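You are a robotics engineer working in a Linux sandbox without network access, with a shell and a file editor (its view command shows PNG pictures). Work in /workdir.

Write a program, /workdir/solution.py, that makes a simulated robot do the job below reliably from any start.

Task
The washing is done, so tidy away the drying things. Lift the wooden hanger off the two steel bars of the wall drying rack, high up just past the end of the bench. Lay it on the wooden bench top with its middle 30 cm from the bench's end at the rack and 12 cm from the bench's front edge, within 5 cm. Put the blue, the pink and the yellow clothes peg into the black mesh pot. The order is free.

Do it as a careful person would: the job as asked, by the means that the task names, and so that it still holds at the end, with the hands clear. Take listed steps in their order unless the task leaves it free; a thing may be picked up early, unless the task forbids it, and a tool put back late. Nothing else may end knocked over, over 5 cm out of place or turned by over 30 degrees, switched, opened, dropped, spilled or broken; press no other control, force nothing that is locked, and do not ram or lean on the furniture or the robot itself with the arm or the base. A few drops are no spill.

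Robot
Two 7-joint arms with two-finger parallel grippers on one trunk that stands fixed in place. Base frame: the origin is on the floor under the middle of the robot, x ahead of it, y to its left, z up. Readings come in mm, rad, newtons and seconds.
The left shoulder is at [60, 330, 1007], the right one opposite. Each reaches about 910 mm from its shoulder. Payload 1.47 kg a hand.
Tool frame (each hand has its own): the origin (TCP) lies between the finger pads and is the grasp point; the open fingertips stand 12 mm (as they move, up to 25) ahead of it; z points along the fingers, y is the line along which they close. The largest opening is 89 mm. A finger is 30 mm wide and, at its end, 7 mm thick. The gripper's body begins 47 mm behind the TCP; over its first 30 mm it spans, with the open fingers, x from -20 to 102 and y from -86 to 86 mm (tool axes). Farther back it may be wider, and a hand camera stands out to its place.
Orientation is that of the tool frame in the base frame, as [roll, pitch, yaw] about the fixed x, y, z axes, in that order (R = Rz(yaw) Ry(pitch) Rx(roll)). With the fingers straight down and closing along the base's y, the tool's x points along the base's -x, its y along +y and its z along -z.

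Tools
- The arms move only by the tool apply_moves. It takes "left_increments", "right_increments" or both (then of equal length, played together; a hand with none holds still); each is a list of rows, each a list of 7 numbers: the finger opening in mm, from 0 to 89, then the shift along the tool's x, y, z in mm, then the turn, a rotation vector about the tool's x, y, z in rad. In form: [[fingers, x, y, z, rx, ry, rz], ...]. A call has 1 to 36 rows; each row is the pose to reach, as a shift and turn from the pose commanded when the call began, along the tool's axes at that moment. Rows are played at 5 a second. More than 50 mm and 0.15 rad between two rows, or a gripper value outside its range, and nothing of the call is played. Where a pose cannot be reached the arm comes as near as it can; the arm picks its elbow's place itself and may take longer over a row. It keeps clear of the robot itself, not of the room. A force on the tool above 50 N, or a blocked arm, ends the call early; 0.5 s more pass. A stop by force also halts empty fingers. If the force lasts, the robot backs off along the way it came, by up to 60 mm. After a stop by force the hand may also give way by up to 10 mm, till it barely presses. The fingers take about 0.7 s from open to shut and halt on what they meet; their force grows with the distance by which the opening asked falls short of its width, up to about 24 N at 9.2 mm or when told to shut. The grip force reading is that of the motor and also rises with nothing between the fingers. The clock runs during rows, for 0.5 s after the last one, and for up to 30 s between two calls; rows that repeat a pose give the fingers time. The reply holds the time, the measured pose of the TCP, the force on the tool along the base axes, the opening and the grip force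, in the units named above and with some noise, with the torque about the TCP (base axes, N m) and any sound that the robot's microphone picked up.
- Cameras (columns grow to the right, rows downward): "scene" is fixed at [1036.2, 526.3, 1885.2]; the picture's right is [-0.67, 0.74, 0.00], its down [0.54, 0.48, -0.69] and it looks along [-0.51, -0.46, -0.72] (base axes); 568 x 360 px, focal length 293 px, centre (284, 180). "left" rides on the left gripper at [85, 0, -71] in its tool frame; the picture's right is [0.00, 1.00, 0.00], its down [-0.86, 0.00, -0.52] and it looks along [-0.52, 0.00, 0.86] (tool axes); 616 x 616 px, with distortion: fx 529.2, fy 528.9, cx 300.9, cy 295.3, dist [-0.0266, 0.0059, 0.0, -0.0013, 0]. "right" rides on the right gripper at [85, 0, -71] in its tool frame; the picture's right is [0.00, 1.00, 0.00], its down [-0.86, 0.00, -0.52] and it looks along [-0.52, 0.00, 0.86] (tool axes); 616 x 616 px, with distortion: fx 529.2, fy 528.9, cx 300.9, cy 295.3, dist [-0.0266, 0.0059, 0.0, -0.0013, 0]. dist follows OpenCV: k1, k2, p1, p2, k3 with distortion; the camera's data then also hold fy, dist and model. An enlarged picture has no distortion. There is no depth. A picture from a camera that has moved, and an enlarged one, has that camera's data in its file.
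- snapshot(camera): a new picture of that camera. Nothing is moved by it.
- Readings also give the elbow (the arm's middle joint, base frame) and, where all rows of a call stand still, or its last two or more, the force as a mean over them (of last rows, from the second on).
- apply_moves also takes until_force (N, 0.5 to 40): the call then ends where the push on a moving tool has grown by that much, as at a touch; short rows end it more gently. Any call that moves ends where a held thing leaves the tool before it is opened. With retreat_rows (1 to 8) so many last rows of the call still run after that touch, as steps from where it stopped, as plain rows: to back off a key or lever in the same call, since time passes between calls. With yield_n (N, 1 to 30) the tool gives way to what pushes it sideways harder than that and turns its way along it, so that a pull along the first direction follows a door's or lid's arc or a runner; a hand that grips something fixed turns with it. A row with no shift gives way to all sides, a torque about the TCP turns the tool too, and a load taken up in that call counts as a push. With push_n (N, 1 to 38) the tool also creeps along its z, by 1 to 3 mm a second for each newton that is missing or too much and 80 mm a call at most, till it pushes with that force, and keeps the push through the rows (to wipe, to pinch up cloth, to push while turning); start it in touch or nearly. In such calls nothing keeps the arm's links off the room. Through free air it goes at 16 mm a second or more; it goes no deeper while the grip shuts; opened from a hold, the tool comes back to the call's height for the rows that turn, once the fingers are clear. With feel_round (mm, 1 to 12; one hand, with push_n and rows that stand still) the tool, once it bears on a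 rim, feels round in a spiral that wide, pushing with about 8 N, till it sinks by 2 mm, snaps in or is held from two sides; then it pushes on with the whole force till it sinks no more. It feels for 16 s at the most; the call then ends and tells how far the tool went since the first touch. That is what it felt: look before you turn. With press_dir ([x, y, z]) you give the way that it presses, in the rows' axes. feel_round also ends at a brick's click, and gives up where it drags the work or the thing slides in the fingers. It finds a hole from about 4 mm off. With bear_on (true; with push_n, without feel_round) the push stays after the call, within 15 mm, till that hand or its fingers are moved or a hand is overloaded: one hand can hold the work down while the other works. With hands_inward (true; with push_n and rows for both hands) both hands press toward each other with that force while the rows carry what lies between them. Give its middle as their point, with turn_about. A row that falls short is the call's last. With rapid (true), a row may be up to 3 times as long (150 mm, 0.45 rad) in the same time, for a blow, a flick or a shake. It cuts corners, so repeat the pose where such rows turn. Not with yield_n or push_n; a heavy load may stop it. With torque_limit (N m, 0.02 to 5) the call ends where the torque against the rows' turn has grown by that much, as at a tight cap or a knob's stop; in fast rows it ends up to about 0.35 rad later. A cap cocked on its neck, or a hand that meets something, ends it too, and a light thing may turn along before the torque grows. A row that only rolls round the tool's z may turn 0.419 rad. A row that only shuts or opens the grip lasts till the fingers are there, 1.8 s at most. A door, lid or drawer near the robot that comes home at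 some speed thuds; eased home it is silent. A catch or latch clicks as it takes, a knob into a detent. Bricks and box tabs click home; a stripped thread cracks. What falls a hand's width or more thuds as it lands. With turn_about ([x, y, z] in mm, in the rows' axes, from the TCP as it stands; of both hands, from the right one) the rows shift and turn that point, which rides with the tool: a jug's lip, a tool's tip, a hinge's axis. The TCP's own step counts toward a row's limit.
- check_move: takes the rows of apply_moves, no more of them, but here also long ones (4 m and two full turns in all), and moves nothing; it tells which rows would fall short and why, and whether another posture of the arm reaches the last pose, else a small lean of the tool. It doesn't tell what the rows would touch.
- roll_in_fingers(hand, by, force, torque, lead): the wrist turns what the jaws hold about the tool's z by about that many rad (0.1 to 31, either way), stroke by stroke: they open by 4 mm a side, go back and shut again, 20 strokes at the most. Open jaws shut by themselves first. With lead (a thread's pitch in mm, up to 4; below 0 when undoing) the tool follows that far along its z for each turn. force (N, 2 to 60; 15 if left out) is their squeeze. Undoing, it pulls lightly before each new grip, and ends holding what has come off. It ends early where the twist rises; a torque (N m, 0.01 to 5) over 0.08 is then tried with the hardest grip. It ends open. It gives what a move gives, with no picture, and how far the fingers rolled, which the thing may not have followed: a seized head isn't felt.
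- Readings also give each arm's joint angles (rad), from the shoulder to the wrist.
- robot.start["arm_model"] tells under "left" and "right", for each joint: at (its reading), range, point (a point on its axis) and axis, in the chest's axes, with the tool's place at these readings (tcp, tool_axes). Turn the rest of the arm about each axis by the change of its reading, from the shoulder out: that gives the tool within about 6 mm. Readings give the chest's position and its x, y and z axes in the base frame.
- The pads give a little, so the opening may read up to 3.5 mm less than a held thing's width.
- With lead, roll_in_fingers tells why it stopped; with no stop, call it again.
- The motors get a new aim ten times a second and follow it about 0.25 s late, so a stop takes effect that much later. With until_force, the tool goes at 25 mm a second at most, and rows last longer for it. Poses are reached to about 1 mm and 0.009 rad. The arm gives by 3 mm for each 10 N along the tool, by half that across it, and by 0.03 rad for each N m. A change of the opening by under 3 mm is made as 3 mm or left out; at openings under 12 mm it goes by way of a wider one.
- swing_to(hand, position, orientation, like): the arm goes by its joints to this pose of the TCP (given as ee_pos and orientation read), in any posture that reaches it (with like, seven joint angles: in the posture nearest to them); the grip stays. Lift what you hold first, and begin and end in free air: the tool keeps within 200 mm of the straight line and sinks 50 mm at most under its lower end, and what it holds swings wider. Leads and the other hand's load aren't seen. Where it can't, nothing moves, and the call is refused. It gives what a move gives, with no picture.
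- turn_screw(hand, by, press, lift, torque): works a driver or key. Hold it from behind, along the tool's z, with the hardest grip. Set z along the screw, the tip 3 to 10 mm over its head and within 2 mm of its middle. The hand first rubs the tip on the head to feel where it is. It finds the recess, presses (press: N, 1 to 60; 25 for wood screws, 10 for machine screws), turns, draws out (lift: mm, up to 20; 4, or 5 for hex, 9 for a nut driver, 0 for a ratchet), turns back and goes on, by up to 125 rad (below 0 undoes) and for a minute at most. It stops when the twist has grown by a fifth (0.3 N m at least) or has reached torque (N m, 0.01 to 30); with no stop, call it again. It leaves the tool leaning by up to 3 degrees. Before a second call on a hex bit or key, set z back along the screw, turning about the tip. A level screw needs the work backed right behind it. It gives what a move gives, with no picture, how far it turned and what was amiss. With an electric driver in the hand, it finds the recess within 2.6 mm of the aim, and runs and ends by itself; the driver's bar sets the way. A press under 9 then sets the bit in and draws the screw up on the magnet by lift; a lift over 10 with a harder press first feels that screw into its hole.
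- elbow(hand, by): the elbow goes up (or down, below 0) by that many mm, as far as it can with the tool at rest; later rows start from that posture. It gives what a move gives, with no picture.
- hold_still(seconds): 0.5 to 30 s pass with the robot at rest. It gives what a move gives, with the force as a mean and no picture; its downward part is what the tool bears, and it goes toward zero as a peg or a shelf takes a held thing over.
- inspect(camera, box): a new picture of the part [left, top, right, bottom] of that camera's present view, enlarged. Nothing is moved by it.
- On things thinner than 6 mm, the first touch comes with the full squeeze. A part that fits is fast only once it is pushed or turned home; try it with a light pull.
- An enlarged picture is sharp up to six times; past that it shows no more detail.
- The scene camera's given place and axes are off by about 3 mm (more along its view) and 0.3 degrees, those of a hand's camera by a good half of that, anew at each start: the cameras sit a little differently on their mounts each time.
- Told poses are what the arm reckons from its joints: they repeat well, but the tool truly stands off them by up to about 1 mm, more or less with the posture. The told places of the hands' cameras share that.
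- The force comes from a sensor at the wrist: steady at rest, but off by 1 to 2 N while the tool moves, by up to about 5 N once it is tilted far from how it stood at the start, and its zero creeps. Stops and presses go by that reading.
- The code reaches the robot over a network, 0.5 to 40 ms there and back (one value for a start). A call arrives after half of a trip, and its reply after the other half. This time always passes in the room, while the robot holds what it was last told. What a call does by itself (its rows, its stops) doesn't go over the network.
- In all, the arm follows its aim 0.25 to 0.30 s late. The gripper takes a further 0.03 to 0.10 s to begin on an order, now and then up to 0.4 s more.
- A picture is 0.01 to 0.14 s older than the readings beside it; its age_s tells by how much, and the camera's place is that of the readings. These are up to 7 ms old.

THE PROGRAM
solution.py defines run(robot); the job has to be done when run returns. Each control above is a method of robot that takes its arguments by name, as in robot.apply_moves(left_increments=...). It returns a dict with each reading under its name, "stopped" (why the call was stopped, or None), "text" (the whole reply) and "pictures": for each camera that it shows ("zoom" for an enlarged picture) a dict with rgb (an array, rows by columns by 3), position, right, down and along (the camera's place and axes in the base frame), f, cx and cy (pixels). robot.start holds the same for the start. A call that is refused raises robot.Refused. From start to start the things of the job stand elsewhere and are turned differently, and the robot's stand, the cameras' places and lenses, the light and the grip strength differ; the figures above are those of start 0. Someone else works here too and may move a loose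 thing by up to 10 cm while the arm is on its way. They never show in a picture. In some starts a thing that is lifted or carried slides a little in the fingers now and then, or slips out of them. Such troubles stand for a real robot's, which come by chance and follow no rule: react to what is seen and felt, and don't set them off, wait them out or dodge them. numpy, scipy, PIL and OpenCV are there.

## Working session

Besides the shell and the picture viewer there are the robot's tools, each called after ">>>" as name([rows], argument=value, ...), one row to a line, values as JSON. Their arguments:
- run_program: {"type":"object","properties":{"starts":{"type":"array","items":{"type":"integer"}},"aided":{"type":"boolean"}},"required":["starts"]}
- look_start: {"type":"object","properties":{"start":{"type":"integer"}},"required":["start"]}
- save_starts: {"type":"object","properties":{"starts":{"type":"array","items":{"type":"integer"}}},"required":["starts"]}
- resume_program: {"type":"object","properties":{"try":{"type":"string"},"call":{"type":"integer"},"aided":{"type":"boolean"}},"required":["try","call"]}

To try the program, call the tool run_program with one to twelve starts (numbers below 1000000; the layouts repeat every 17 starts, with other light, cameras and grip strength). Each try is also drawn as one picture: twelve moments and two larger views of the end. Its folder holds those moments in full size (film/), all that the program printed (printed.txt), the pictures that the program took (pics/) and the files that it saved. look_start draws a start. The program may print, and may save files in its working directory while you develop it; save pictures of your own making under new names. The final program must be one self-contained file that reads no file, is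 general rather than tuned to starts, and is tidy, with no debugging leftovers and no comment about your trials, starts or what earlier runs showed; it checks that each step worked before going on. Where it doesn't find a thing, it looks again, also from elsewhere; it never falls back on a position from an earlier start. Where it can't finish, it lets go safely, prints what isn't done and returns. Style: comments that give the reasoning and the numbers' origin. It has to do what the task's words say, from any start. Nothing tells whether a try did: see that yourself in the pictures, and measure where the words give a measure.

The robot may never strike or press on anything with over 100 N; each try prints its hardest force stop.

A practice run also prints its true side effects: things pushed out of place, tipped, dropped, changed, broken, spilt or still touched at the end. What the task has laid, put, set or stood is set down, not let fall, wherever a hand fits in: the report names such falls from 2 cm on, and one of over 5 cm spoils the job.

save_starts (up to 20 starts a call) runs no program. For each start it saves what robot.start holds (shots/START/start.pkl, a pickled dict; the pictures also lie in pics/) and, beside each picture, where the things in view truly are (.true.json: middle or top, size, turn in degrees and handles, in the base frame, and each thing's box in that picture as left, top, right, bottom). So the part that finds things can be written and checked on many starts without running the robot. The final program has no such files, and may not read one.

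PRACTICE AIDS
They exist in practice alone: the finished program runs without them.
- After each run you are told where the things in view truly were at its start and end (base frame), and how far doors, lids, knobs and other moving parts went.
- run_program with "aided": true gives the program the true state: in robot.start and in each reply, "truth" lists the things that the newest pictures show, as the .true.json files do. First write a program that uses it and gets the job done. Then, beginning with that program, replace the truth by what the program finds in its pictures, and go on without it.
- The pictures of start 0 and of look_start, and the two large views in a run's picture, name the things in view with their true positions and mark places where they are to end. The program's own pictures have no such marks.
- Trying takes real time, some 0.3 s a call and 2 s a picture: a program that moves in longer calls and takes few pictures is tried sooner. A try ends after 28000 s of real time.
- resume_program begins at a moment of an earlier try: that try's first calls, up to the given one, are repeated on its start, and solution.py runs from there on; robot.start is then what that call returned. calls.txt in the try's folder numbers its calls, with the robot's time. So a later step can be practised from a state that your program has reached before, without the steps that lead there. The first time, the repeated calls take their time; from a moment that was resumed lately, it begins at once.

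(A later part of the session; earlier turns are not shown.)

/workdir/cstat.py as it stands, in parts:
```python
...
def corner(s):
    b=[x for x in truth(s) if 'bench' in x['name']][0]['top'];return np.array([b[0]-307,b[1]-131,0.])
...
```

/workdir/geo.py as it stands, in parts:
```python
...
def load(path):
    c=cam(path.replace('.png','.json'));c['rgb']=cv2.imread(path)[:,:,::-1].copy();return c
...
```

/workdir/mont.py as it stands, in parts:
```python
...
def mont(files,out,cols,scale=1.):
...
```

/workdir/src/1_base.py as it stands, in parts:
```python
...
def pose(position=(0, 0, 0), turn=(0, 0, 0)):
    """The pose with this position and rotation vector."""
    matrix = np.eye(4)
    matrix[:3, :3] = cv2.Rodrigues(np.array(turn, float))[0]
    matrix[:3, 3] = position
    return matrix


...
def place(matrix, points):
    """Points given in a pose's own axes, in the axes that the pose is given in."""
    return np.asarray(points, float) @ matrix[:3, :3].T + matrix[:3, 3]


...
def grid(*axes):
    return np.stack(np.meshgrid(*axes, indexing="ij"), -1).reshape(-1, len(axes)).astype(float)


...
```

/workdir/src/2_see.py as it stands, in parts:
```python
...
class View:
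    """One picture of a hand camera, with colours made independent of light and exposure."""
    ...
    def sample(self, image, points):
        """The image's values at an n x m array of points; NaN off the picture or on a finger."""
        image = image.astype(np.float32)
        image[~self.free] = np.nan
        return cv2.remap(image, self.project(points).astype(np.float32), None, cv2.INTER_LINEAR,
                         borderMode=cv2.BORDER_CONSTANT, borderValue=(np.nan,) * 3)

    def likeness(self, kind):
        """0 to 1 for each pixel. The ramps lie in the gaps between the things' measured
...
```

```bash
cd /workdir; cut -c1-230 runs/010_start5/log.txt | head -190
```

```text
      [1] t5.6 l n24 [ 372.2  156.6 1256.3] op88.8 F[-0.6, -0.8, 0.1] q[-0.105, -0.567, 0.351, 1.766, 0.253, 1.587, 1.056] 
      [2] t9.7 l n18 [ 336.8   18.7 1275.9] op88.8 F[-0.6, -0.9, 0.8] q[0.335, -0.529, 0.321, 1.813, 0.236, 1.288, -0.124] 
      [3] snap left
      [4] t11.8 l n7 [ 442.5  123.7 1275. ] op88.8 F[-1.0, -1.0, 0.6] q[0.29, -0.407, 0.07, 1.744, 0.246, 1.309, -0.428] 
      [5] snap left
      [6] t13.8 l n7 [ 549.   230.7 1275.9] op88.8 F[-0.9, -0.7, 1.1] q[0.216, -0.138, -0.159, 1.478, 0.339, 1.388, -0.723] 
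      [7] snap left
      [8] t15.8 l n7 [ 654.8  335.7 1275.3] op88.8 F[-0.9, -0.8, 1.1] q[-0.024, 0.37, -0.284, 0.827, 0.574, 1.648, -0.925] 
      [9] snap left
   bench_corner (0.54, [343.5   4.2 850. ] rot[  0.   0. -45.])  (1.8s)
   bench_corner (0.49, [342.5   3.2 850. ] rot[  0.   0. -45.])  (0.4s)
>> survey
      [10] t23.5 r n24 [ 431.1 -330.6 1058.1] op88.8 F[0.0, 0.0, -0.2] q[-0.513, -0.407, 0.421, 2.138, 0.162, 1.381, 0.63] 
      [11] t26.0 r n10 [ 429.5 -329.1 1044.5] op88.8 F[-0.1, 0.1, -0.1] q[-0.358, -0.394, 0.298, 2.189, 0.119, 1.332, -0.108] 
   find_pot (0.35, [724.6 358.6 850. ] rot[  0.   0. -45.])   TRUE pen pot [744.0, 392.0, 899.0] yaw0.0 tilt0 err[-19.4 -33.4 -49. ] (0.3s)
   find_pot (0.44, [742.6 381.8 850. ] rot[  0.   0. -45.])   TRUE pen pot [744.0, 392.0, 899.0] yaw0.0 tilt0 err[ -1.4 -10.2 -49. ] (0.2s)
   find_peg blue Peg [590.6  75.5 850. ] rot[  0.   0. -26.] flat   TRUE clothes peg [587.0, 74.0, 855.0] yaw-26.0 tilt0 err[ 3.6  1.5 -5. ] (0.1s)
   find_peg yellow Peg [407.8  90.6 850. ] rot[   0.    0. -139.] flat   TRUE clothes peg [404.0, 89.0, 855.0] yaw-139.0 tilt0 err[ 3.8  1.6 -5. ] (0.1s)
   find_peg blue Peg [590.3  74.5 850. ] rot[  0.   0. -26.] flat   TRUE clothes peg [587.0, 74.0, 855.0] yaw-26.0 tilt0 err[ 3.3  0.5 -5. ] (0.1s)
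   find_peg yellow Peg [407.6  89.7 850. ] rot[   0.    0. -139.] flat   TRUE clothes peg [404.0, 89.0, 855.0] yaw-139.0 tilt0 err[ 3.6  0.7 -5. ] (0.1s)
   find_pot (0.35, [724.6 358.6 850. ] rot[  0.   0. -45.])   TRUE pen pot [744.0, 392.0, 899.0] yaw0.0 tilt0 err[-19.4 -33.4 -49. ] (0.2s)
   find_peg blue Peg [590.4  74.3 850. ] rot[  0.   0. -27.] flat   TRUE clothes peg [587.0, 74.0, 855.0] yaw-26.0 tilt0 err[ 3.4  0.3 -5. ] (0.1s)
   find_peg pink Peg [795.2 233.4 850. ] rot[  0.   0. -78.] flat   TRUE clothes peg [791.0, 230.0, 855.0] yaw-78.0 tilt0 err[ 4.2  3.4 -5. ] (0.1s)
   find_peg yellow Peg [408.   89.9 850. ] rot[   0.    0. -140.] flat   TRUE clothes peg [404.0, 89.0, 855.0] yaw-139.0 tilt0 err[ 4.   0.9 -5. ] (0.1s)
   find_pot (0.44, [742.6 381.8 850. ] rot[  0.   0. -45.])   TRUE pen pot [744.0, 392.0, 899.0] yaw0.0 tilt0 err[ -1.4 -10.2 -49. ] (0.2s)
   find_peg blue Peg [588.6  74.2 850. ] rot[  0.   0. -26.] flat   TRUE clothes peg [587.0, 74.0, 855.0] yaw-26.0 tilt0 err[ 1.6  0.2 -5. ] (0.1s)
   find_peg pink Peg [794.7 231.5 850. ] rot[  0.   0. -78.] flat   TRUE clothes peg [791.0, 230.0, 855.0] yaw-78.0 tilt0 err[ 3.7  1.5 -5. ] (0.1s)
   find_peg yellow Peg [686.9 -66.8 850. ] rot[   0.    0. -143.] ON-ARM   TRUE press heat dial [673.0, -204.0, 920.0] yawNone tiltNone err[ 13.9 137.2 -70. ] (0.1s)
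One picture fewer: a viewpoint is out of reach.
      [12] t31.2 l n9 [ 794.8  226.2 1134.9] op88.8 F[-0.5, -1.9, 0.9] q[0.351, 0.63, -0.393, 0.93, 0.293, 1.079, -0.122] 
      [13] snap left
      [14] t33.7 l n9 [ 713.2  127.8 1205.6] op88.8 F[-0.7, -0.8, 0.8] q[0.304, 0.499, -0.18, 0.873, 0.405, 1.33, -0.625] 
      [15] snap left
      [16] t35.7 l n7 [ 614.3   13.5 1273.9] op88.8 F[-0.8, -0.7, 0.8] q[0.555, 0.358, -0.152, 0.885, 0.237, 1.391, -0.34] 
      [17] snap left
      [18] t38.3 l n10 [ 387.1  142.1 1275.5] op88.8 F[-0.9, -1.0, 0.9] q[0.62, -0.592, -0.117, 1.878, 0.079, 1.328, -0.279] 
      [19] snap left
   find_peg pink Peg [792.2 233.1 850. ] rot[  0.   0. -78.] flat   TRUE clothes peg [791.0, 230.0, 855.0] yaw-78.0 tilt0 err[ 1.2  3.1 -5. ] (0.1s)
   find_peg blue Peg [589.4  74.2 850. ] rot[  0.   0. -26.] flat   TRUE clothes peg [587.0, 74.0, 855.0] yaw-26.0 tilt0 err[ 2.4  0.2 -5. ] (0.1s)
   find_peg pink Peg [794.  232.5 850. ] rot[  0.   0. -78.] flat   TRUE clothes peg [791.0, 230.0, 855.0] yaw-78.0 tilt0 err[ 3.   2.5 -5. ] (0.1s)
   find_peg blue Peg [589.4  74.3 850. ] rot[  0.   0. -26.] flat   TRUE clothes peg [587.0, 74.0, 855.0] yaw-26.0 tilt0 err[ 2.4  0.3 -5. ] (0.1s)
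   find_peg pink Peg [794.  233.1 850. ] rot[  0.   0. -76.] flat   TRUE clothes peg [791.0, 230.0, 855.0] yaw-78.0 tilt0 err[ 3.   3.1 -5. ] (0.1s)
   find_peg yellow Peg [406.9  90.7 850. ] rot[   0.    0. -140.] flat   TRUE clothes peg [404.0, 89.0, 855.0] yaw-139.0 tilt0 err[ 2.9  1.7 -5. ] (0.1s)
   find_peg blue Peg [590.8  74.2 850. ] rot[  0.   0. -26.] flat   TRUE clothes peg [587.0, 74.0, 855.0] yaw-26.0 tilt0 err[ 3.8  0.2 -5. ] (0.1s)
   find_peg yellow Peg [408.3  89.7 850. ] rot[   0.    0. -139.] flat   TRUE clothes peg [404.0, 89.0, 855.0] yaw-139.0 tilt0 err[ 4.3  0.7 -5. ] (0.1s)
>> move_hanger
      [20] t45.4 l n20 [ 310.   643.6 1199.3] op88.8 F[0.4, 0.2, -0.1] q[-0.026, -0.232, -0.709, 1.541, -0.157, 1.777, 0.143] 
      [21] t48.6 r n13 [ 243.    -9.1 1044.7] op88.8 F[0.1, 0.4, 0.1] q[0.152, -0.527, 0.712, 2.175, 0.344, 1.391, -0.319] 
      [22] t50.8 SWING r n1 [209.4, -67.5, 1540.3] q[0.56, -0.312, 0.707, 0.887, -0.681, 1.798, 0.656] None
      [23] t53.6 r n11 [ 353.8 -254.9 1540.2] op88.8 F[1.1, -1.1, -1.3] q[0.202, -0.218, 0.576, 0.869, -0.962, 1.902, 0.738] 
      [24] snap right
   fit_hanger (1.00, [ 432.6 -309.6 1443.7] rot[-10.2   0.4 -44.8])   TRUE wooden hanger [432.0, -310.0, 1444.0] yaw-45.0 tilt10 err[ 0.6  0.4 -0.3] (0.0s)
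   find_hanger (1.00, [ 432.6 -309.6 1443.7] rot[-10.2   0.4 -44.8])   TRUE wooden hanger [432.0, -310.0, 1444.0] yaw-45.0 tilt10 err[ 0.6  0.4 -0.3] (0.2s)
The hanger: no grip on it is within reach and clear of the other things.
>> survey
      [25] t59.5 r n24 [ 275.2  -29.7 1043.8] op88.8 F[0.5, 0.4, -0.2] q[0.988, -0.368, -0.031, 2.185, -0.012, 1.328, 0.007] 
      [26] t62.5 r n12 [ 429.4 -329.8 1046.4] op88.8 F[-0.3, 0.3, -0.1] q[0.522, -0.422, -0.428, 2.185, -0.18, 1.342, 0.171] 
      [27] t67.7 l n23 [ 408.1   21.9 1277.3] op88.8 F[-0.8, -0.6, 0.8] q[0.681, -0.333, 0.016, 1.693, 0.059, 1.239, -0.093] 
      [28] snap left
      [29] t69.8 l n7 [ 515.3  127.5 1275.8] op88.8 F[-1.0, -1.1, 1.0] q[0.59, -0.204, -0.227, 1.562, 0.175, 1.274, -0.433] 
      [30] snap left
      [31] t71.8 l n7 [ 620.7  233.5 1276.3] op88.8 F[-0.8, -1.0, 0.6] q[0.387, 0.152, -0.438, 1.15, 0.457, 1.468, -0.782] 
      [32] snap left
      [33] t74.4 l n10 [ 716.4  315.2 1274.6] op88.8 F[-0.6, -1.9, 0.7] q[0.302, 0.487, -0.56, 0.735, 0.332, 1.429, -0.108] 
      [34] snap left
   find_pot (0.62, [748.2 394.1 850. ] rot[  0.   0. -45.])   TRUE pen pot [744.0, 392.0, 899.0] yaw0.0 tilt0 err[  4.2   2.1 -49. ] (0.2s)
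   find_pot (0.41, [753.8 383.8 850. ] rot[  0.   0. -45.])   TRUE pen pot [744.0, 392.0, 899.0] yaw0.0 tilt0 err[  9.8  -8.2 -49. ] (0.2s)
   find_peg blue Peg [589.8  75.1 850. ] rot[  0.   0. -26.] flat   TRUE clothes peg [587.0, 74.0, 855.0] yaw-26.0 tilt0 err[ 2.8  1.1 -5. ] (0.1s)
   find_peg yellow Peg [407.5  90.1 850. ] rot[   0.    0. -139.] flat   TRUE clothes peg [404.0, 89.0, 855.0] yaw-139.0 tilt0 err[ 3.5  1.1 -5. ] (0.1s)
   find_peg blue Peg [590.1  74.2 850. ] rot[  0.   0. -26.] flat   TRUE clothes peg [587.0, 74.0, 855.0] yaw-26.0 tilt0 err[ 3.1  0.2 -5. ] (0.1s)
   find_peg pink Peg [786.4 227.8 850. ] rot[ 0.  0. 95.] ON-ARM   TRUE clothes peg [791.0, 230.0, 855.0] yaw-78.0 tilt0 err[-4.6 -2.2 -5. ] (0.2s)
   find_peg yellow Peg [407.4  90.1 850. ] rot[   0.    0. -139.] flat   TRUE clothes peg [404.0, 89.0, 855.0] yaw-139.0 tilt0 err[ 3.4  1.1 -5. ] (0.1s)
   find_pot (0.62, [748.2 394.1 850. ] rot[  0.   0. -45.])   TRUE pen pot [744.0, 392.0, 899.0] yaw0.0 tilt0 err[  4.2   2.1 -49. ] (0.3s)
   find_peg blue Peg [590.1  74.5 850. ] rot[  0.   0. -27.] flat   TRUE clothes peg [587.0, 74.0, 855.0] yaw-26.0 tilt0 err[ 3.1  0.5 -5. ] (0.1s)
   find_peg pink Peg [795.  232.5 850. ] rot[  0.   0. -78.] flat   TRUE clothes peg [791.0, 230.0, 855.0] yaw-78.0 tilt0 err[ 4.   2.5 -5. ] (0.1s)
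   find_peg yellow Peg [705.3 -43.8 850. ] rot[ 0.  0. 53.] ON-ARM   TRUE clothes peg [587.0, 74.0, 855.0] yaw-26.0 tilt0 err[ 118.3 -117.8   -5. ] (0.2s)
   find_pot (0.41, [753.8 383.8 850. ] rot[  0.   0. -45.])   TRUE pen pot [744.0, 392.0, 899.0] yaw0.0 tilt0 err[  9.8  -8.2 -49. ] (0.1s)
   find_peg pink Peg [793.3 233.3 850. ] rot[  0.   0. -78.] flat   TRUE clothes peg [791.0, 230.0, 855.0] yaw-78.0 tilt0 err[ 2.3  3.3 -5. ] (0.1s)
   find_hanger (0.00, [ 571.6 -209.   855.5] rot[  0.   0. 165.])  (0.2s)
   find_hanger (0.00, [834.6  54.1 855.5] rot[ 0.  0. 75.])  (0.3s)
   find_hanger (0.00, [ 588.6 -141.1  855.5] rot[ 0.  0. 65.])  (0.3s)
   find_hanger (0.00, [783.7  37.1 855.5] rot[ 0.  0. 65.])  (0.3s)
>> put_away blue
   choose_grip blue ([ 0.  0. 27.] rot[180.   0.   0.], 44.00)  (0.2s)
      [35] t81.3 l n13 [ 590.9   73.6 1012.5] op43.9 F[-0.3, 0.1, -0.2] q[0.768, 0.428, -0.422, 1.384, 0.176, 1.365, -0.129] 
      [36] snap left
   find_peg blue Peg [589.2  74.9 850. ] rot[  0.   0. -26.] flat   TRUE clothes peg [587.0, 74.0, 855.0] yaw-26.0 tilt0 err[ 2.2  0.9 -5. ] (0.1s)
      [37] t86.8 l n5 [589.2  74.9 917.4] op43.9 F[0.0, 0.3, 0.0] q[0.805, 0.469, -0.438, 1.604, 0.218, 1.115, -0.145] 
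      [38] snap left
   find_peg blue Peg [587.1  75.6 850. ] rot[  0.   0. -26.] flat   TRUE clothes peg [587.0, 74.0, 855.0] yaw-26.0 tilt0 err[ 0.1  1.6 -5. ] (0.1s)
      [39] t89.4 l n3 [587.2  75.4 891.6] op43.9 F[0.1, 0.1, 0.1] q[0.801, 0.489, -0.428, 1.651, 0.229, 1.051, -0.143] 
      [40] t90.9 l n3 [587.5  75.6 877.3] op43.9 F[0.1, 0.2, 0.1] q[0.798, 0.511, -0.421, 1.66, 0.23, 1.026, -0.152] 
      [41] t92.6 l n5 [587.5  75.6 877.3] op23.7 F[0.1, 0.1, 0.2] q[0.798, 0.511, -0.421, 1.66, 0.23, 1.026, -0.152] 
      [42] t95.0 l n9 [ 586.7   76.6 1011.8] op23.7 F[0.3, 0.4, -0.2] q[0.777, 0.41, -0.426, 1.41, 0.164, 1.358, -0.108] 
>> drop_in_pot blue
      [43] t99.6 l n20 [ 745.5  393.7 1050.8] op23.7 F[0.0, -0.6, 0.0] q[0.155, 0.754, -0.539, 0.834, 0.387, 1.452, -0.141] 
      [44] snap left
   peg_in_hand blue Peg [-0.2  0.2 27.3] rot[179.8   0.3  -0.1] flat   TRUE clothes peg [750.0, 393.0, 1029.0] yaw7.0 tilt10 err[ 0.   0.9 -5.1] (0.0s)
   find_pot (0.47, [757.1 389.  850. ] rot[  0.   0. -45.])   TRUE pen pot [744.0, 392.0, 899.0] yaw0.0 tilt0 err[ 13.1  -3.  -49. ] (0.3s)
>> search_pot
      [45] t102.0 l n7 [ 712.7  390.2 1194.3] op23.7 F[-0.2, -2.0, 0.8] q[0.436, 0.3, -0.675, 1.288, 0.255, 1.075, -0.133] 
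      [46] snap left
   find_pot (0.32, [753.5 387.6 850. ] rot[  0.   0. -45.])   TRUE pen pot [744.0, 392.0, 899.0] yaw0.0 tilt0 err[  9.5  -4.4 -49. ] (0.2s)
      [47] t103.9 l n6 [ 780.6  308.8 1195.1] op23.7 F[0.0, -1.9, 0.8] q[0.269, 0.658, -0.552, 0.721, 0.401, 1.286, -0.124] 
      [48] snap left
   find_pot (0.28, [794.2 250.1 850. ] rot[  0.   0. -45.])   TRUE clothes peg [791.0, 230.0, 855.0] yaw-78.0 tilt0 err[ 3.2 20.1 -5. ] (0.1s)
      [49] t106.7 l n10 [ 648.8  191.6 1195.3] op23.7 F[-0.6, -1.1, 0.5] q[0.45, 0.145, -0.379, 1.405, 0.424, 1.197, -0.78] 
      [50] snap left
   find_pot (0.28, [744.5 390.6 850. ] rot[  0.   0. -45.])   TRUE pen pot [744.0, 392.0, 899.0] yaw0.0 tilt0 err[  0.5  -1.4 -49. ] (0.2s)
      [51] t109.0 l n8 [ 508.1   49.2 1195.5] op23.7 F[-1.0, -1.0, 0.7] q[0.724, -0.204, -0.19, 1.812, 0.113, 1.002, -0.295] 
      [52] snap left
      [53] t111.7 l n9 [ 587.1   76.3 1012.3] op23.7 F[0.5, 0.6, -0.3] q[0.621, 0.398, -0.225, 1.398, 0.086, 1.365, -0.058] 
>> set_down
      [54] t118.0 l n6 [588.2  75.7 877.4] op23.7 F[0.5, 0.2, 0.3] q[0.649, 0.485, -0.237, 1.665, 0.12, 1.007, -0.08] stopped in row 5 (left hand): the force on the tool changed by as much as was asked; the c
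      [55] t119.8 l n5 [588.2  75.7 877.4] op40.0 F[0.3, 0.2, -0.1] q[0.649, 0.485, -0.237, 1.665, 0.12, 1.007, -0.08] 
      [56] t120.9 l n3 [588.1  75.3 912.7] op40.0 F[0.2, -0.1, -0.2] q[0.649, 0.447, -0.239, 1.618, 0.106, 1.091, -0.07] 
      [57] t122.5 l n5 [ 588.1   75.7 1009.4] op40.0 F[0.4, 0.3, -0.4] q[0.634, 0.396, -0.236, 1.412, 0.084, 1.346, -0.056] 
The blue peg: the pot was not found.
>> survey
      [58] t125.5 l n12 [ 409.    21.3 1275.3] op40.0 F[-0.9, -0.6, 0.8] q[0.834, -0.337, -0.094, 1.7, -0.007, 1.23, -0.049] 
      [59] snap left
      [60] t127.5 l n7 [ 515.4  128.2 1275.4] op40.0 F[-1.0, -1.0, 0.8] q[0.745, -0.206, -0.36, 1.553, 0.147, 1.285, -0.417] 
      [61] snap left
      [62] t129.5 l n7 [ 620.3  233.4 1275.6] op40.0 F[-0.5, -1.0, 0.8] q[0.524, 0.154, -0.595, 1.161, 0.478, 1.468, -0.787] 
      [63] snap left
      [64] t132.1 l n10 [ 717.1  315.1 1275.2] op40.0 F[-0.4, -2.3, 1.2] q[0.358, 0.513, -0.7, 0.726, 0.435, 1.445, -0.147] 
      [65] snap left
   find_pot (0.34, [731.  365.8 850. ] rot[  0.   0. -45.])   TRUE pen pot [744.0, 392.0, 899.0] yaw0.0 tilt0 err[-13.  -26.2 -49. ] (0.1s)
   find_pot (0.49, [746.9 394.9 850. ] rot[  0.   0. -45.])   TRUE pen pot [744.0, 392.0, 899.0] yaw0.0 tilt0 err[  2.9   2.9 -49. ] (0.1s)
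   find_peg blue Peg [590.8  76.2 850. ] rot[  0.   0. -24.] flat   TRUE clothes peg [588.0, 75.0, 855.0] yaw-24.0 tilt0 err[ 2.8  1.2 -5. ] (0.1s)
   find_peg yellow Peg [407.2  90.  850. ] rot[   0.    0. -140.] flat   TRUE clothes peg [404.0, 89.0, 855.0] yaw-139.0 tilt0 err[ 3.2  1.  -5. ] (0.1s)
   find_peg blue Peg [591.4  75.7 850. ] rot[  0.   0. -24.] flat   TRUE clothes peg [588.0, 75.0, 855.0] yaw-24.0 tilt0 err[ 3.4  0.7 -5. ] (0.1s)
   find_peg pink Peg [787.5 228.9 850. ] rot[ 0.  0. 91.] ON-ARM   TRUE clothes peg [791.0, 230.0, 855.0] yaw-78.0 tilt0 err[-3.5 -1.1 -5. ] (0.2s)
   find_peg yellow Peg [723.1 -25.8 850. ] rot[ 0.  0. 52.] ON-ARM   TRUE clothes peg [588.0, 75.0, 855.0] yaw-24.0 tilt0 err[ 135.1 -100.8   -5. ] (0.1s)
   find_pot (0.34, [731.  365.8 850. ] rot[  0.   0. -45.])   TRUE pen pot [744.0, 392.0, 899.0] yaw0.0 tilt0 err[-13.  -26.2 -49. ] (0.1s)
   find_peg blue Peg [591.   75.8 850. ] rot[  0.   0. -24.] flat   TRUE clothes peg [588.0, 75.0, 855.0] yaw-24.0 tilt0 err[ 3.   0.8 -5. ] (0.1s)
   find_peg pink Peg [794.8 232.4 850. ] rot[  0.   0. -78.] flat   TRUE clothes peg [791.0, 230.0, 855.0] yaw-78.0 tilt0 err[ 3.8  2.4 -5. ] (0.1s)
   find_peg yellow Peg [407.2  89.5 850. ] rot[   0.    0. -139.] flat   TRUE clothes peg [404.0, 89.0, 855.0] yaw-139.0 tilt0 err[ 3.2  0.5 -5. ] (0.1s)
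   find_pot (0.49, [746.9 394.9 850. ] rot[  0.   0. -45.])   TRUE pen pot [744.0, 392.0, 899.0] yaw0.0 tilt0 err[  2.9   2.9 -49. ] (0.1s)
   find_peg blue Peg [1025.4  322.   850. ] rot[  0.   0. 137.] ON-ARM   TRUE clothes peg [791.0, 230.0, 855.0] yaw-78.0 tilt0 err[234.4  92.   -5. ] (0.2s)
   find_peg pink Peg [792.9 233.8 850. ] rot[  0.   0. -78.] flat   TRUE clothes peg [791.0, 230.0, 855.0] yaw-78.0 tilt0 err[ 1.9  3.8 -5. ] (0.1s)
One picture fewer: a viewpoint is out of reach.
      [66] t136.7 l n8 [ 795.9  227.2 1135.3] op40.0 F[-0.2, -1.8, 0.9] q[0.485, 0.684, -0.677, 0.916, 0.508, 1.114, -0.185] 
      [67] snap left
      [68] t139.1 l n9 [ 712.8  127.8 1205. ] op40.0 F[-0.8, -0.5, 0.5] q[0.456, 0.524, -0.466, 0.869, 0.576, 1.367, -0.686] 
      [69] snap left
      [70] t141.1 l n7 [ 613.8   14.4 1275.2] op40.0 F[-0.9, -0.7, 0.7] q[0.73, 0.382, -0.45, 0.871, 0.387, 1.419, -0.398] 
      [71] snap left
      [72] t143.7 l n10 [ 387.4  141.9 1274.2] op40.0 F[-1.1, -0.6, 0.6] q[0.942, -0.63, -0.29, 1.878, -0.106, 1.332, -0.131] 
      [73] snap left
   find_peg pink Peg [791.9 233.2 850. ] rot[  0.   0. -78.] flat   TRUE clothes peg [791.0, 230.0, 855.0] yaw-78.0 tilt0 err[ 0.9  3.2 -5. ] (0.1s)
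   find_peg blue Peg [591.2  76.2 850. ] rot[  0.   0. -24.] flat   TRUE clothes peg [588.0, 75.0, 855.0] yaw-24.0 tilt0 err[ 3.2  1.2 -5. ] (0.1s)
   find_peg pink Peg [794.6 232.8 850. ] rot[  0.   0. -76.] flat   TRUE clothes peg [791.0, 230.0, 855.0] yaw-78.0 tilt0 err[ 3.6  2.8 -5. ] (0.1s)
   find_peg blue Peg [591.8  76.  850. ] rot[  0.   0. -24.] flat   TRUE clothes peg [588.0, 75.0, 855.0] yaw-24.0 tilt0 err[ 3.8  1.  -5. ] (0.1s)
   find_peg yellow Peg [407.9  89.9 850. ] rot[   0.    0. -139.] flat   TRUE clothes peg [404.0, 89.0, 855.0] yaw-139.0 tilt0 err[ 3.9  0.9 -5. ] (0.1s)
>> move_hanger
      [74] t150.5 l n20 [ 307.2  643.1 1199.5] op40.0 F[0.4, 0.4, -0.1] q[0.328, -0.353, -0.925, 1.539, -0.288, 1.81, 0.267] 
      [75] t153.7 r n13 [ 242.6   -8.6 1046.4] op88.8 F[-0.1, -0.1, -0.3] q[1.004, -0.375, 0.045, 2.187, 0.01, 1.325, -0.012] 
The hanger: it found no way there; nothing moved.
>> survey
      [76] t156.8 r n13 [ 428.7 -331.2 1044.4] op88.8 F[-0.2, 0.1, -0.4] q[0.52, -0.419, -0.436, 2.185, -0.169, 1.344, 0.161] 
      [77] t162.3 l n24 [ 409.2   21.8 1276.8] op40.0 F[-0.8, -0.8, 1.0] q[1.028, -0.346, -0.234, 1.693, -0.084, 1.237, 0.002] 
      [78] snap left
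      [79] t164.3 l n7 [ 515.2  127.9 1274.1] op40.0 F[-1.1, -0.9, 0.7] q[0.948, -0.23, -0.517, 1.562, 0.084, 1.274, -0.375] 
      [80] snap left
      [81] t166.3 l n7 [ 620.7  233.5 1275.6] op40.0 F[-1.1, -0.8, 1.2] q[0.682, 0.176, -0.803, 1.161, 0.541, 1.482, -0.819] 
      [82] snap left
      [83] t168.9 l n10 [ 716.4  316.  1274.5] op40.0 F[-0.2, -1.6, 0.8] q[0.429, 0.569, -0.93, 0.7, 0.602, 1.494, -0.182] 
      [84] snap left
   find_pot (0.34, [730.7 365.9 850. ] rot[  0.   0. -45.])   TRUE pen pot [744.0, 392.0, 899.0] yaw0.0 tilt0 err[-13.3 -26.1 -49. ] (0.1s)
   find_pot (0.48, [746.9 394.9 850. ] rot[  0.   0. -45.])   TRUE pen pot [744.0, 392.0, 899.0] yaw0.0 tilt0 err[  2.9   2.9 -49. ] (0.1s)
   find_peg blue Peg [591.7  76.5 850. ] rot[  0.   0. -24.] flat   TRUE clothes peg [588.0, 75.0, 855.0] yaw-24.0 tilt0 err[ 3.7  1.5 -5. ] (0.0s)
   find_peg yellow Peg [408.7  91.2 850. ] rot[   0.    0. -139.] flat   TRUE clothes peg [404.0, 89.0, 855.0] yaw-139.0 tilt0 err[ 4.7  2.2 -5. ] (0.1s)
   find_peg blue Peg [591.6  75.6 850. ] rot[  0.   0. -25.] flat   TRUE clothes peg [588.0, 75.0, 855.0] yaw-24.0 tilt0 err[ 3.6  0.6 -5. ] (0.1s)
   find_peg pink Peg [786.9 228.3 850. ] rot[ 0.  0. 92.] ON-ARM   TRUE clothes peg [791.0, 230.0, 855.0] yaw-78.0 tilt0 err[-4.1 -1.7 -5. ] (0.2s)
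   find_peg yellow Peg [720.6 -28.7 850. ] rot[   0.    0. -142.] ON-ARM   TRUE clothes peg [588.0, 75.0, 855.0] yaw-24.0 tilt0 err[ 132.6 -103.7   -5. ] (0.2s)
   find_pot (0.34, [730.7 365.9 850. ] rot[  0.   0. -45.])   TRUE pen pot [744.0, 392.0, 899.0] yaw0.0 tilt0 err[-13.3 -26.1 -49. ] (0.1s)
   find_peg blue Peg [591.  76. 850.] rot[  0.   0. -24.] flat   TRUE clothes peg [588.0, 75.0, 855.0] yaw-24.0 tilt0 err[ 3.  1. -5.] (0.0s)
   find_peg pink Peg [794.4 232.9 850. ] rot[  0.   0. -78.] flat   TRUE clothes peg [791.0, 230.0, 855.0] yaw-78.0 tilt0 err[ 3.4  2.9 -5. ] (0.1s)
   find_peg yellow Peg [407.4  90.2 850. ] rot[   0.    0. -140.] flat   TRUE clothes peg [404.0, 89.0, 855.0] yaw-139.0 tilt0 err[ 3.4  1.2 -5. ] (0.1s)
   find_pot (0.48, [746.9 394.9 850. ] rot[  0.   0. -45.])   TRUE pen pot [744.0, 392.0, 899.0] yaw0.0 tilt0 err[  2.9   2.9 -49. ] (0.1s)
   find_peg pink Peg [792.5 233.9 850. ] rot[  0.   0. -78.] flat   TRUE clothes peg [791.0, 230.0, 855.0] yaw-78.0 tilt0 err[ 1.5  3.9 -5. ] (0.1s)
One picture fewer: a viewpoint is out of reach.
      [85] t173.7 l n8 [ 795.3  227.4 1135.4] op40.0 F[-0.5, -1.7, 1.1] q[0.564, 0.738, -0.878, 0.902, 0.677, 1.161, -0.25] 
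      [86] snap left
      [87] t176.1 l n9 [ 712.5  127.3 1205.6] op40.0 F[-0.7, -0.5, 0.6] q[0.564, 0.553, -0.681, 0.869, 0.709, 1.396, -0.73] 
      [88] snap left
      [89] t178.1 l n7 [ 614.6   14.3 1275.8] op40.0 F[-0.7, -1.2, 0.7] q[0.876, 0.443, -0.756, 0.834, 0.569, 1.473, -0.454] 
      [90] snap left
      [91] t180.7 l n10 [ 387.5  142.  1274.4] op40.0 F[-0.6, -0.6, 1.0] q[1.15, -0.674, -0.387, 1.873, -0.236, 1.353, -0.024] 
```

```bash
cd /workdir && ls runs/010_start5/pics | head -30; cat mont.py; python3 mont.py 3 0.8 $(ls runs/010_start5/pics/*left.png | sed -n '1,4p;14,15p')
```

```text
000_left.json
000_left.png
000_right.json
000_right.png
000_scene.json
000_scene.png
004_left.json
004_left.png
007_left.json
007_left.png
009_left.json
009_left.png
011_left.json
011_left.png
017_left.json
017_left.png
019_left.json
019_left.png
021_left.json
021_left.png
024_left.json
024_left.png
031_right.json
031_right.png
037_left.json
037_left.png
039_left.json
039_left.png
041_left.json
041_left.png
import cv2,sys,numpy as np
def mont(files,out,cols,scale=1.):
    ims=[cv2.imread(f) if isinstance(f,str) else f for f in files]
    ims=[cv2.resize(i,None,fx=scale,fy=scale,interpolation=cv2.INTER_AREA if scale<1 else cv2.INTER_CUBIC) for i in ims]
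    h=max(i.shape[0] for i in ims);w=max(i.shape[1] for i in ims)
    rows=-(-len(ims)//cols);M=np.zeros((rows*h,cols*w,3),np.uint8)
    for k,i in enumerate(ims):
        y,x=k//cols*h,k%cols*w;M[y:y+i.shape[0],x:x+i.shape[1]]=i
        if isinstance(files[k],str):
            t=files[k].replace('runs/','').replace('/pics','').replace('.png','')[-28:]
            cv2.putText(M,t,(x+3,y+12),0,.4,(0,0,0),3);cv2.putText(M,t,(x+3,y+12),0,.4,(255,255,255),1)
    cv2.imwrite(out,M)
if __name__=='__main__': mont(sys.argv[3:],'/workdir/pics/m.png',int(sys.argv[1]),float(sys.argv[2]))
```

View /workdir/pics/m.png

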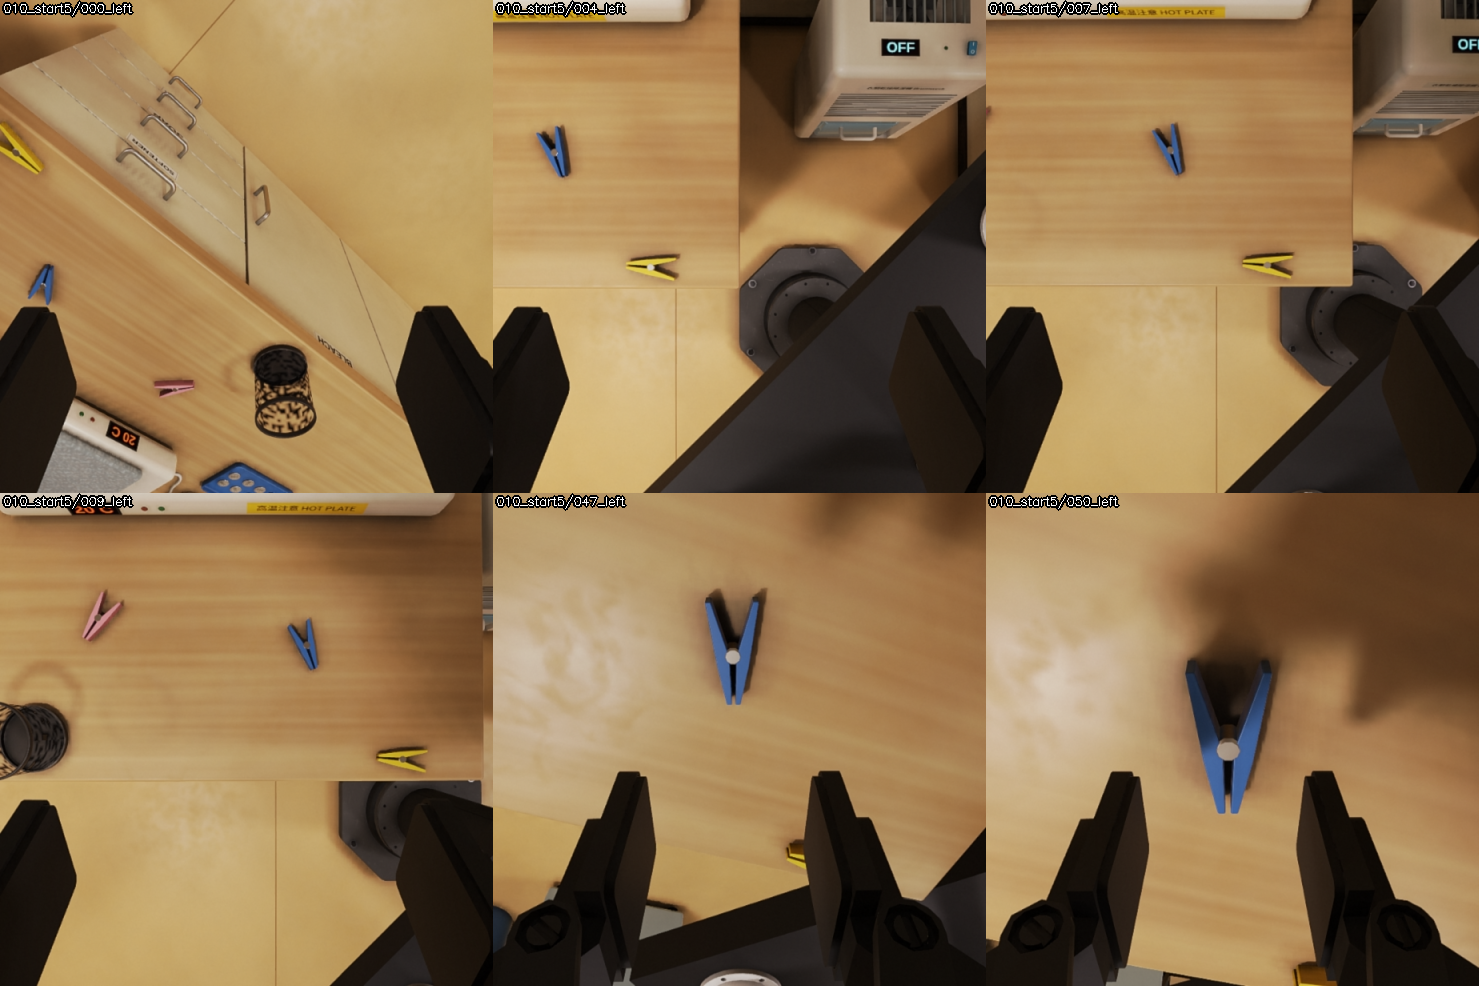

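```bash
cd /workdir && cat > ds.py <<'EOF'
"""dataset access: looks(run) -> list of dict(file, side, tool, opening, truth, by)"""
import pickle,glob,json,os,numpy as np,cv2
def looks(run):
    L=pickle.load(open(f'{run}/looks.pkl','rb'))
    files=sorted(f for f in glob.glob(f'{run}/pics/*.png') if not os.path.basename(f).startswith('000_'))
    assert len(files)==len(L),(run,len(files),len(L))
    for l,f in zip(L,files): l['file']=f;l['run']=run
    return L
def pic(l):
    p=json.load(open(l['file'][:-4]+'.json'));p=p.get('camera',p) if isinstance(p.get('camera'),dict) else p
    p['rgb']=cv2.imread(l['file'])[...,::-1].copy();return p
def view(l,S): return S.View(pic(l),l['tool'],l['opening'])
EOF
cat tsee.py | head -30; cat runs/010_start5/pics/011_left.json; python3 -c "
import ds
L=ds.looks('runs/010_start5')
for l in L[:24]: print(l['file'],l['n'],l['by'][:3])
print(L[3]['truth'])
"
```

```text
import glob,sys,time,json
exec(open('src/1_base.py').read()+open('src/2_see.py').read())
import geo
from cstat import truth,corner
def getview(f,opening=89):
    c=geo.load(f);R=np.column_stack([c['right'],c['down'],c['along']])
    Rc=np.array([[0,1,0],[-.856,0,-.517],[-.517,0,.856]]).T
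    T=np.eye(4);T[:3,:3]=R@Rc.T;T[:3,3]=c['position']-T[:3,:3]@[85,0,-71]
    return View(c,T,opening)
def benchframe(s): return pose(corner(s)+850*UP,(0,0,-np.pi/4))
if __name__=='__main__':
  for d in sorted(glob.glob('runs/007_*'))[:int(sys.argv[1])]:
    s=int(d.split('start')[1]);fs=sorted(glob.glob(d+'/pics/*left.png'))[1:];V=[getview(f,89 if i<3 else 50) for i,f in enumerate(fs)];T=truth(s);Bt=benchframe(s)
    t0=time.time();g=pose((270,0,850),(0,0,-np.pi/4))
    s1,f1=bench_corner(V[:2],g,200,np.radians(span(24,1.)),3.);s2,f2=bench_corner(V[:2],f1,12,np.radians(span(1.5,.25)),1.5)
    e=inverse(Bt)@f2;out=f'{s:2d} bench {s1:.2f} {s2:.2f} {e[:2,3].round(1)} {np.degrees(heading(e)):.2f} t{time.time()-t0:.1f}'
    pot=np.array([t for t in T if t['name']=='pen pot'][0]['centre']);t0=time.time()
    for v in V[:3]:
        sc,f=find_pot(v,Bt,np.arange(20,330,4.),np.arange(20,800,4.));out+=f' | pot {sc:.2f} {np.linalg.norm(f[:2,3]-pot[:2]):.1f}'
    print(out,f't{time.time()-t0:.1f}');t0=time.time()
    def poss(p):
        q=place(inverse(Bt),p);return -25<q[0]<320 and -25<q[1]<800
    for col in COLOURS:
        out='    '+col[:4]
        for v in V:
            sc,f=find_peg(v,col,850,poss)
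            if f is None: out+=' | -';continue
            t=min([t for t in T if t['name']=='clothes peg'],key=lambda t:np.linalg.norm(f[:2,3]-t['centre'][:2]))
            e=inverse(pose(t['centre'],(0,0,np.radians(t['yaw']))))@f
            out+=f' | {sc:.2f} {e[0,3]:.0f},{e[1,3]:.0f},{np.degrees(heading(e)):.0f}'
{"position": [680.1, 310.6, 1379.4], "right": [-0.7078, -0.7064, 0.0016], "down": [-0.7064, 0.7078, -0.0004], "along": [-0.0008, -0.0014, -1.0], "f": 529.2, "cx": 300.9, "cy": 295.3, "fy": 528.9, "dist": [-0.0266, 0.0059, 0.0, -0.0013, 0], "model": "radial", "age_s": 0.104}runs/010_start5/pics/004_left.png 3 ['look_down', 'sweep', 'measure_bench']
runs/010_start5/pics/007_left.png 5 ['look_down', 'sweep', 'measure_bench']
runs/010_start5/pics/009_left.png 7 ['look_down', 'sweep', 'measure_bench']
runs/010_start5/pics/011_left.png 9 ['look_down', 'sweep', 'measure_bench']
runs/010_start5/pics/017_left.png 13 ['look_down', 'sweep', 'survey']
runs/010_start5/pics/019_left.png 15 ['look_down', 'sweep', 'survey']
runs/010_start5/pics/021_left.png 17 ['look_down', 'sweep', 'survey']
runs/010_start5/pics/024_left.png 19 ['look_down', 'sweep', 'survey']
runs/010_start5/pics/031_right.png 24 ['look_on_rack', 'move_hanger', 'work']
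runs/010_start5/pics/037_left.png 28 ['look_down', 'sweep', 'survey']
runs/010_start5/pics/039_left.png 30 ['look_down', 'sweep', 'survey']
runs/010_start5/pics/041_left.png 32 ['look_down', 'sweep', 'survey']
runs/010_start5/pics/044_left.png 34 ['look_down', 'sweep', 'survey']
runs/010_start5/pics/047_left.png 36 ['pick_peg', 'put_away', 'work']
runs/010_start5/pics/050_left.png 38 ['pick_peg', 'put_away', 'work']
runs/010_start5/pics/058_left.png 44 ['drop_in_pot', 'put_away', 'work']
runs/010_start5/pics/060_left.png 46 ['look_down', 'search_pot', 'drop_in_pot']
runs/010_start5/pics/062_left.png 48 ['look_down', 'search_pot', 'drop_in_pot']
runs/010_start5/pics/065_left.png 50 ['look_down', 'search_pot', 'drop_in_pot']
runs/010_start5/pics/067_left.png 52 ['look_down', 'search_pot', 'drop_in_pot']
runs/010_start5/pics/076_left.png 59 ['look_down', 'sweep', 'survey']
runs/010_start5/pics/078_left.png 61 ['look_down', 'sweep', 'survey']
runs/010_start5/pics/080_left.png 63 ['look_down', 'sweep', 'survey']
runs/010_start5/pics/083_left.png 65 ['look_down', 'sweep', 'survey']
[{'name': 'clothes peg', 'centre': [587.0, 74.0, 855.0], 'size': [60.0, 28.0, 11.0], 'yaw': -26.0, 'tilt': 0, 'foot_top_z': [850.0, 861.0]}, {'name': 'pen pot', 'centre': [744.0, 392.0, 899.0], 'size': [80.0, 80.0, 98.0], 'yaw': 0.0, 'tilt': 0, 'foot_top_z': [850.0, 948.0]}, {'name': 'clothes peg', 'centre': [791.0, 230.0, 855.0], 'size': [60.0, 28.0, 11.0], 'yaw': -78.0, 'tilt': 0, 'foot_top_z': [850.0, 861.0]}, {'name': 'clothes peg', 'centre': [404.0, 89.0, 855.0], 'size': [60.0, 28.0, 11.0], 'yaw': -139.0, 'tilt': 0, 'foot_top_z': [850.0, 861.0]}, {'name': 'wooden hanger', 'centre': [432.0, -310.0, 1444.0], 'size': [351.0, 186.0, 11.0], 'yaw': -45.0, 'tilt': 10, 'foot_top_z': [1423.0, 1465.0]},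 {'name': 'folding bench right end', 'top': [612.0, 166.0, 850.0], 'size': [560.0, 200.0], 'yaw': -135.0}, {'name': 'press heat dial', 'centre': [673.0, -204.0, 920.0], 'handles': [[673.0, -204.0, 926.0]], 'moves': 'turns', 'axis': [0.0, 0.0, -1.0], 'pivot': [673.0, -204.0, 910.0], 'now': 0.0, 'shut_open': [0.0, 210.0]}]
```

```bash
cd /workdir && cat > t1.py <<'EOF'
import ds,solution as S,cv2,numpy as np
from mont import mont
L=ds.looks('runs/010_start5')
ims=[]
for k in (3,15,16):
    v=ds.view(L[k],S);ims+=[L[k]['file']]
for k in (3,15,16):
    v=ds.view(L[k],S);ims+=[cv2.cvtColor((v.likeness('pot')*255).astype(np.uint8),cv2.COLOR_GRAY2BGR)]
mont(ims,'pics/m.png',3,0.8)
EOF
python3 t1.py
```

```text
(no output)
```

View /workdir/pics/m.png

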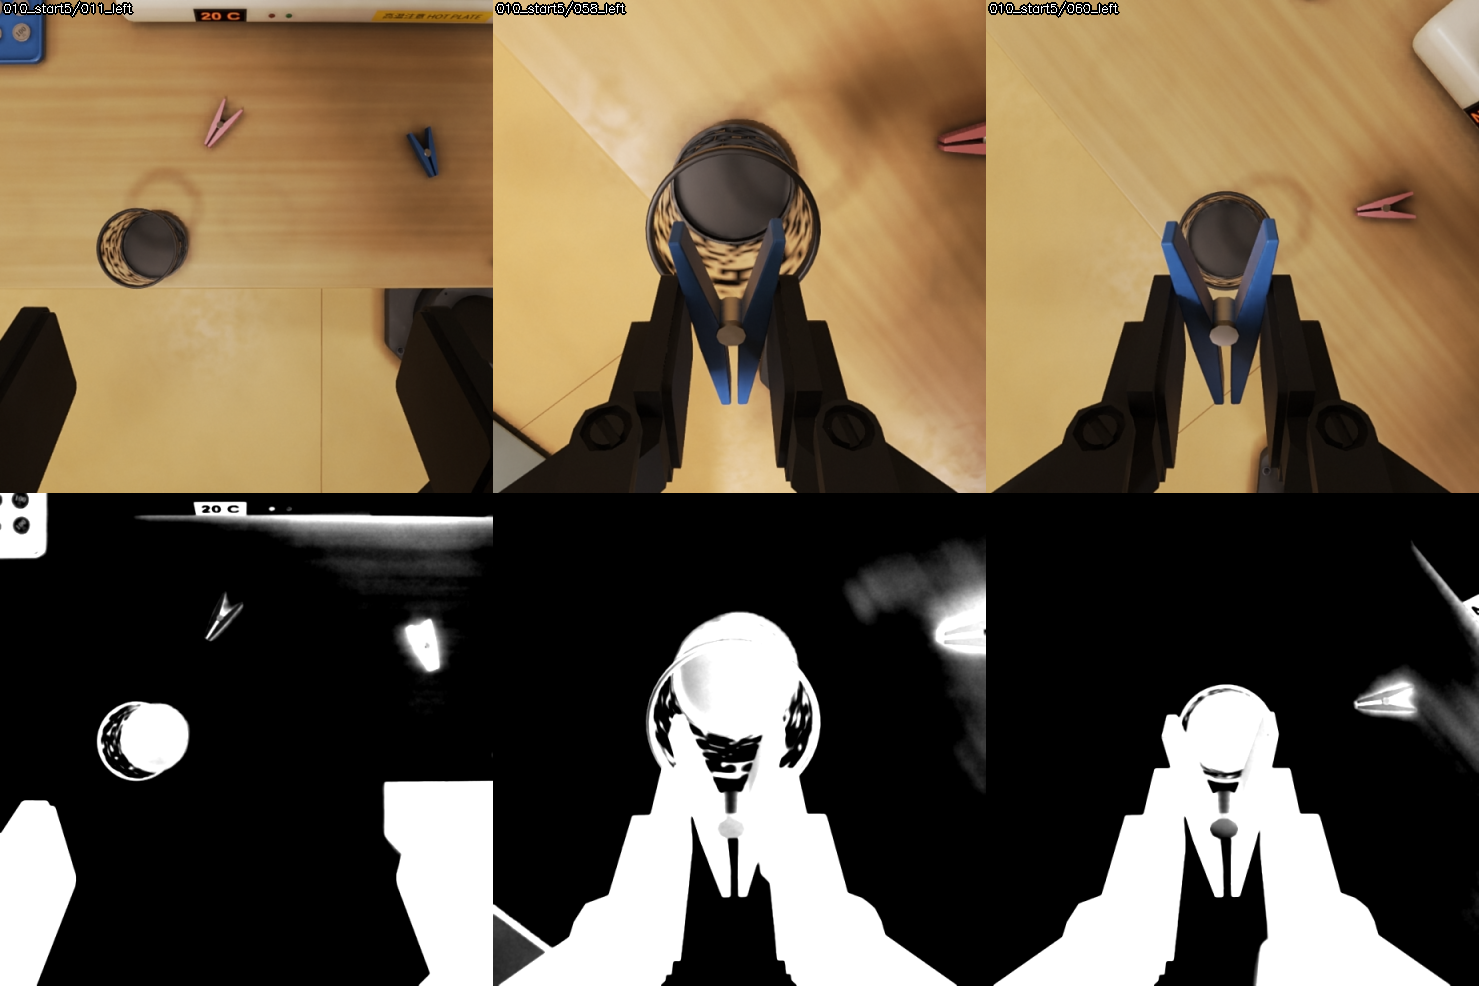

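```bash
cd /workdir && cat tb.py; cat > t2.py <<'EOF'
import ds,solution as S,cv2,numpy as np,glob
from mont import mont
from cstat import corner
ims=[]
for run in sorted(glob.glob('runs/010_*')):
    s=int(run.split('start')[1])%17
    V=[ds.view(l,S) for l in ds.looks(run)[:4]]
    B=S.pose(corner(s)+850*S.UP,(0,0,-np.pi/4))
    t=np.arange(-150,450,1.5);sheet=S.grid(t,t,[0]).reshape(len(t),len(t),3)
    laid=[v.sample(np.dstack([v.light,v.redness,v.blueness]),S.place(B,sheet)) for v in V]
    g=np.fmax.reduce([l[...,2]-l[...,0] for l in laid])
    ims.append(cv2.cvtColor(np.nan_to_num(np.clip(g/2.5,0,1)*255).astype(np.uint8),cv2.COLOR_GRAY2BGR))
mont(ims,'pics/m.png',3,1)
EOF
python3 t2.py
```

```text
from tsee import *
for d in sorted(glob.glob('runs/007_*')):
    s=int(d.split('start')[1]);fs=sorted(glob.glob(d+'/pics/*left.png'));V=[getview(f) for f in fs[1:4]];Bt=benchframe(s)
    t0=time.time();g=pose((270,0,850),(0,0,-np.pi/4));out=f'{s:2d}'
    for W in (V,V[:2],V[:1],V[2:]):
        s1,f1=bench_corner(W,g,200,np.radians(span(24,1.)),3.);s2,f2=bench_corner(W,f1,12,np.radians(span(1.5,.25)),1.5)
        e=inverse(Bt)@f2;out+=f' | {s1:.2f} {s2:.2f} {e[:2,3].round(0)} {np.degrees(heading(e)):.2f}'
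    print(out,f't{time.time()-t0:.1f}')
```

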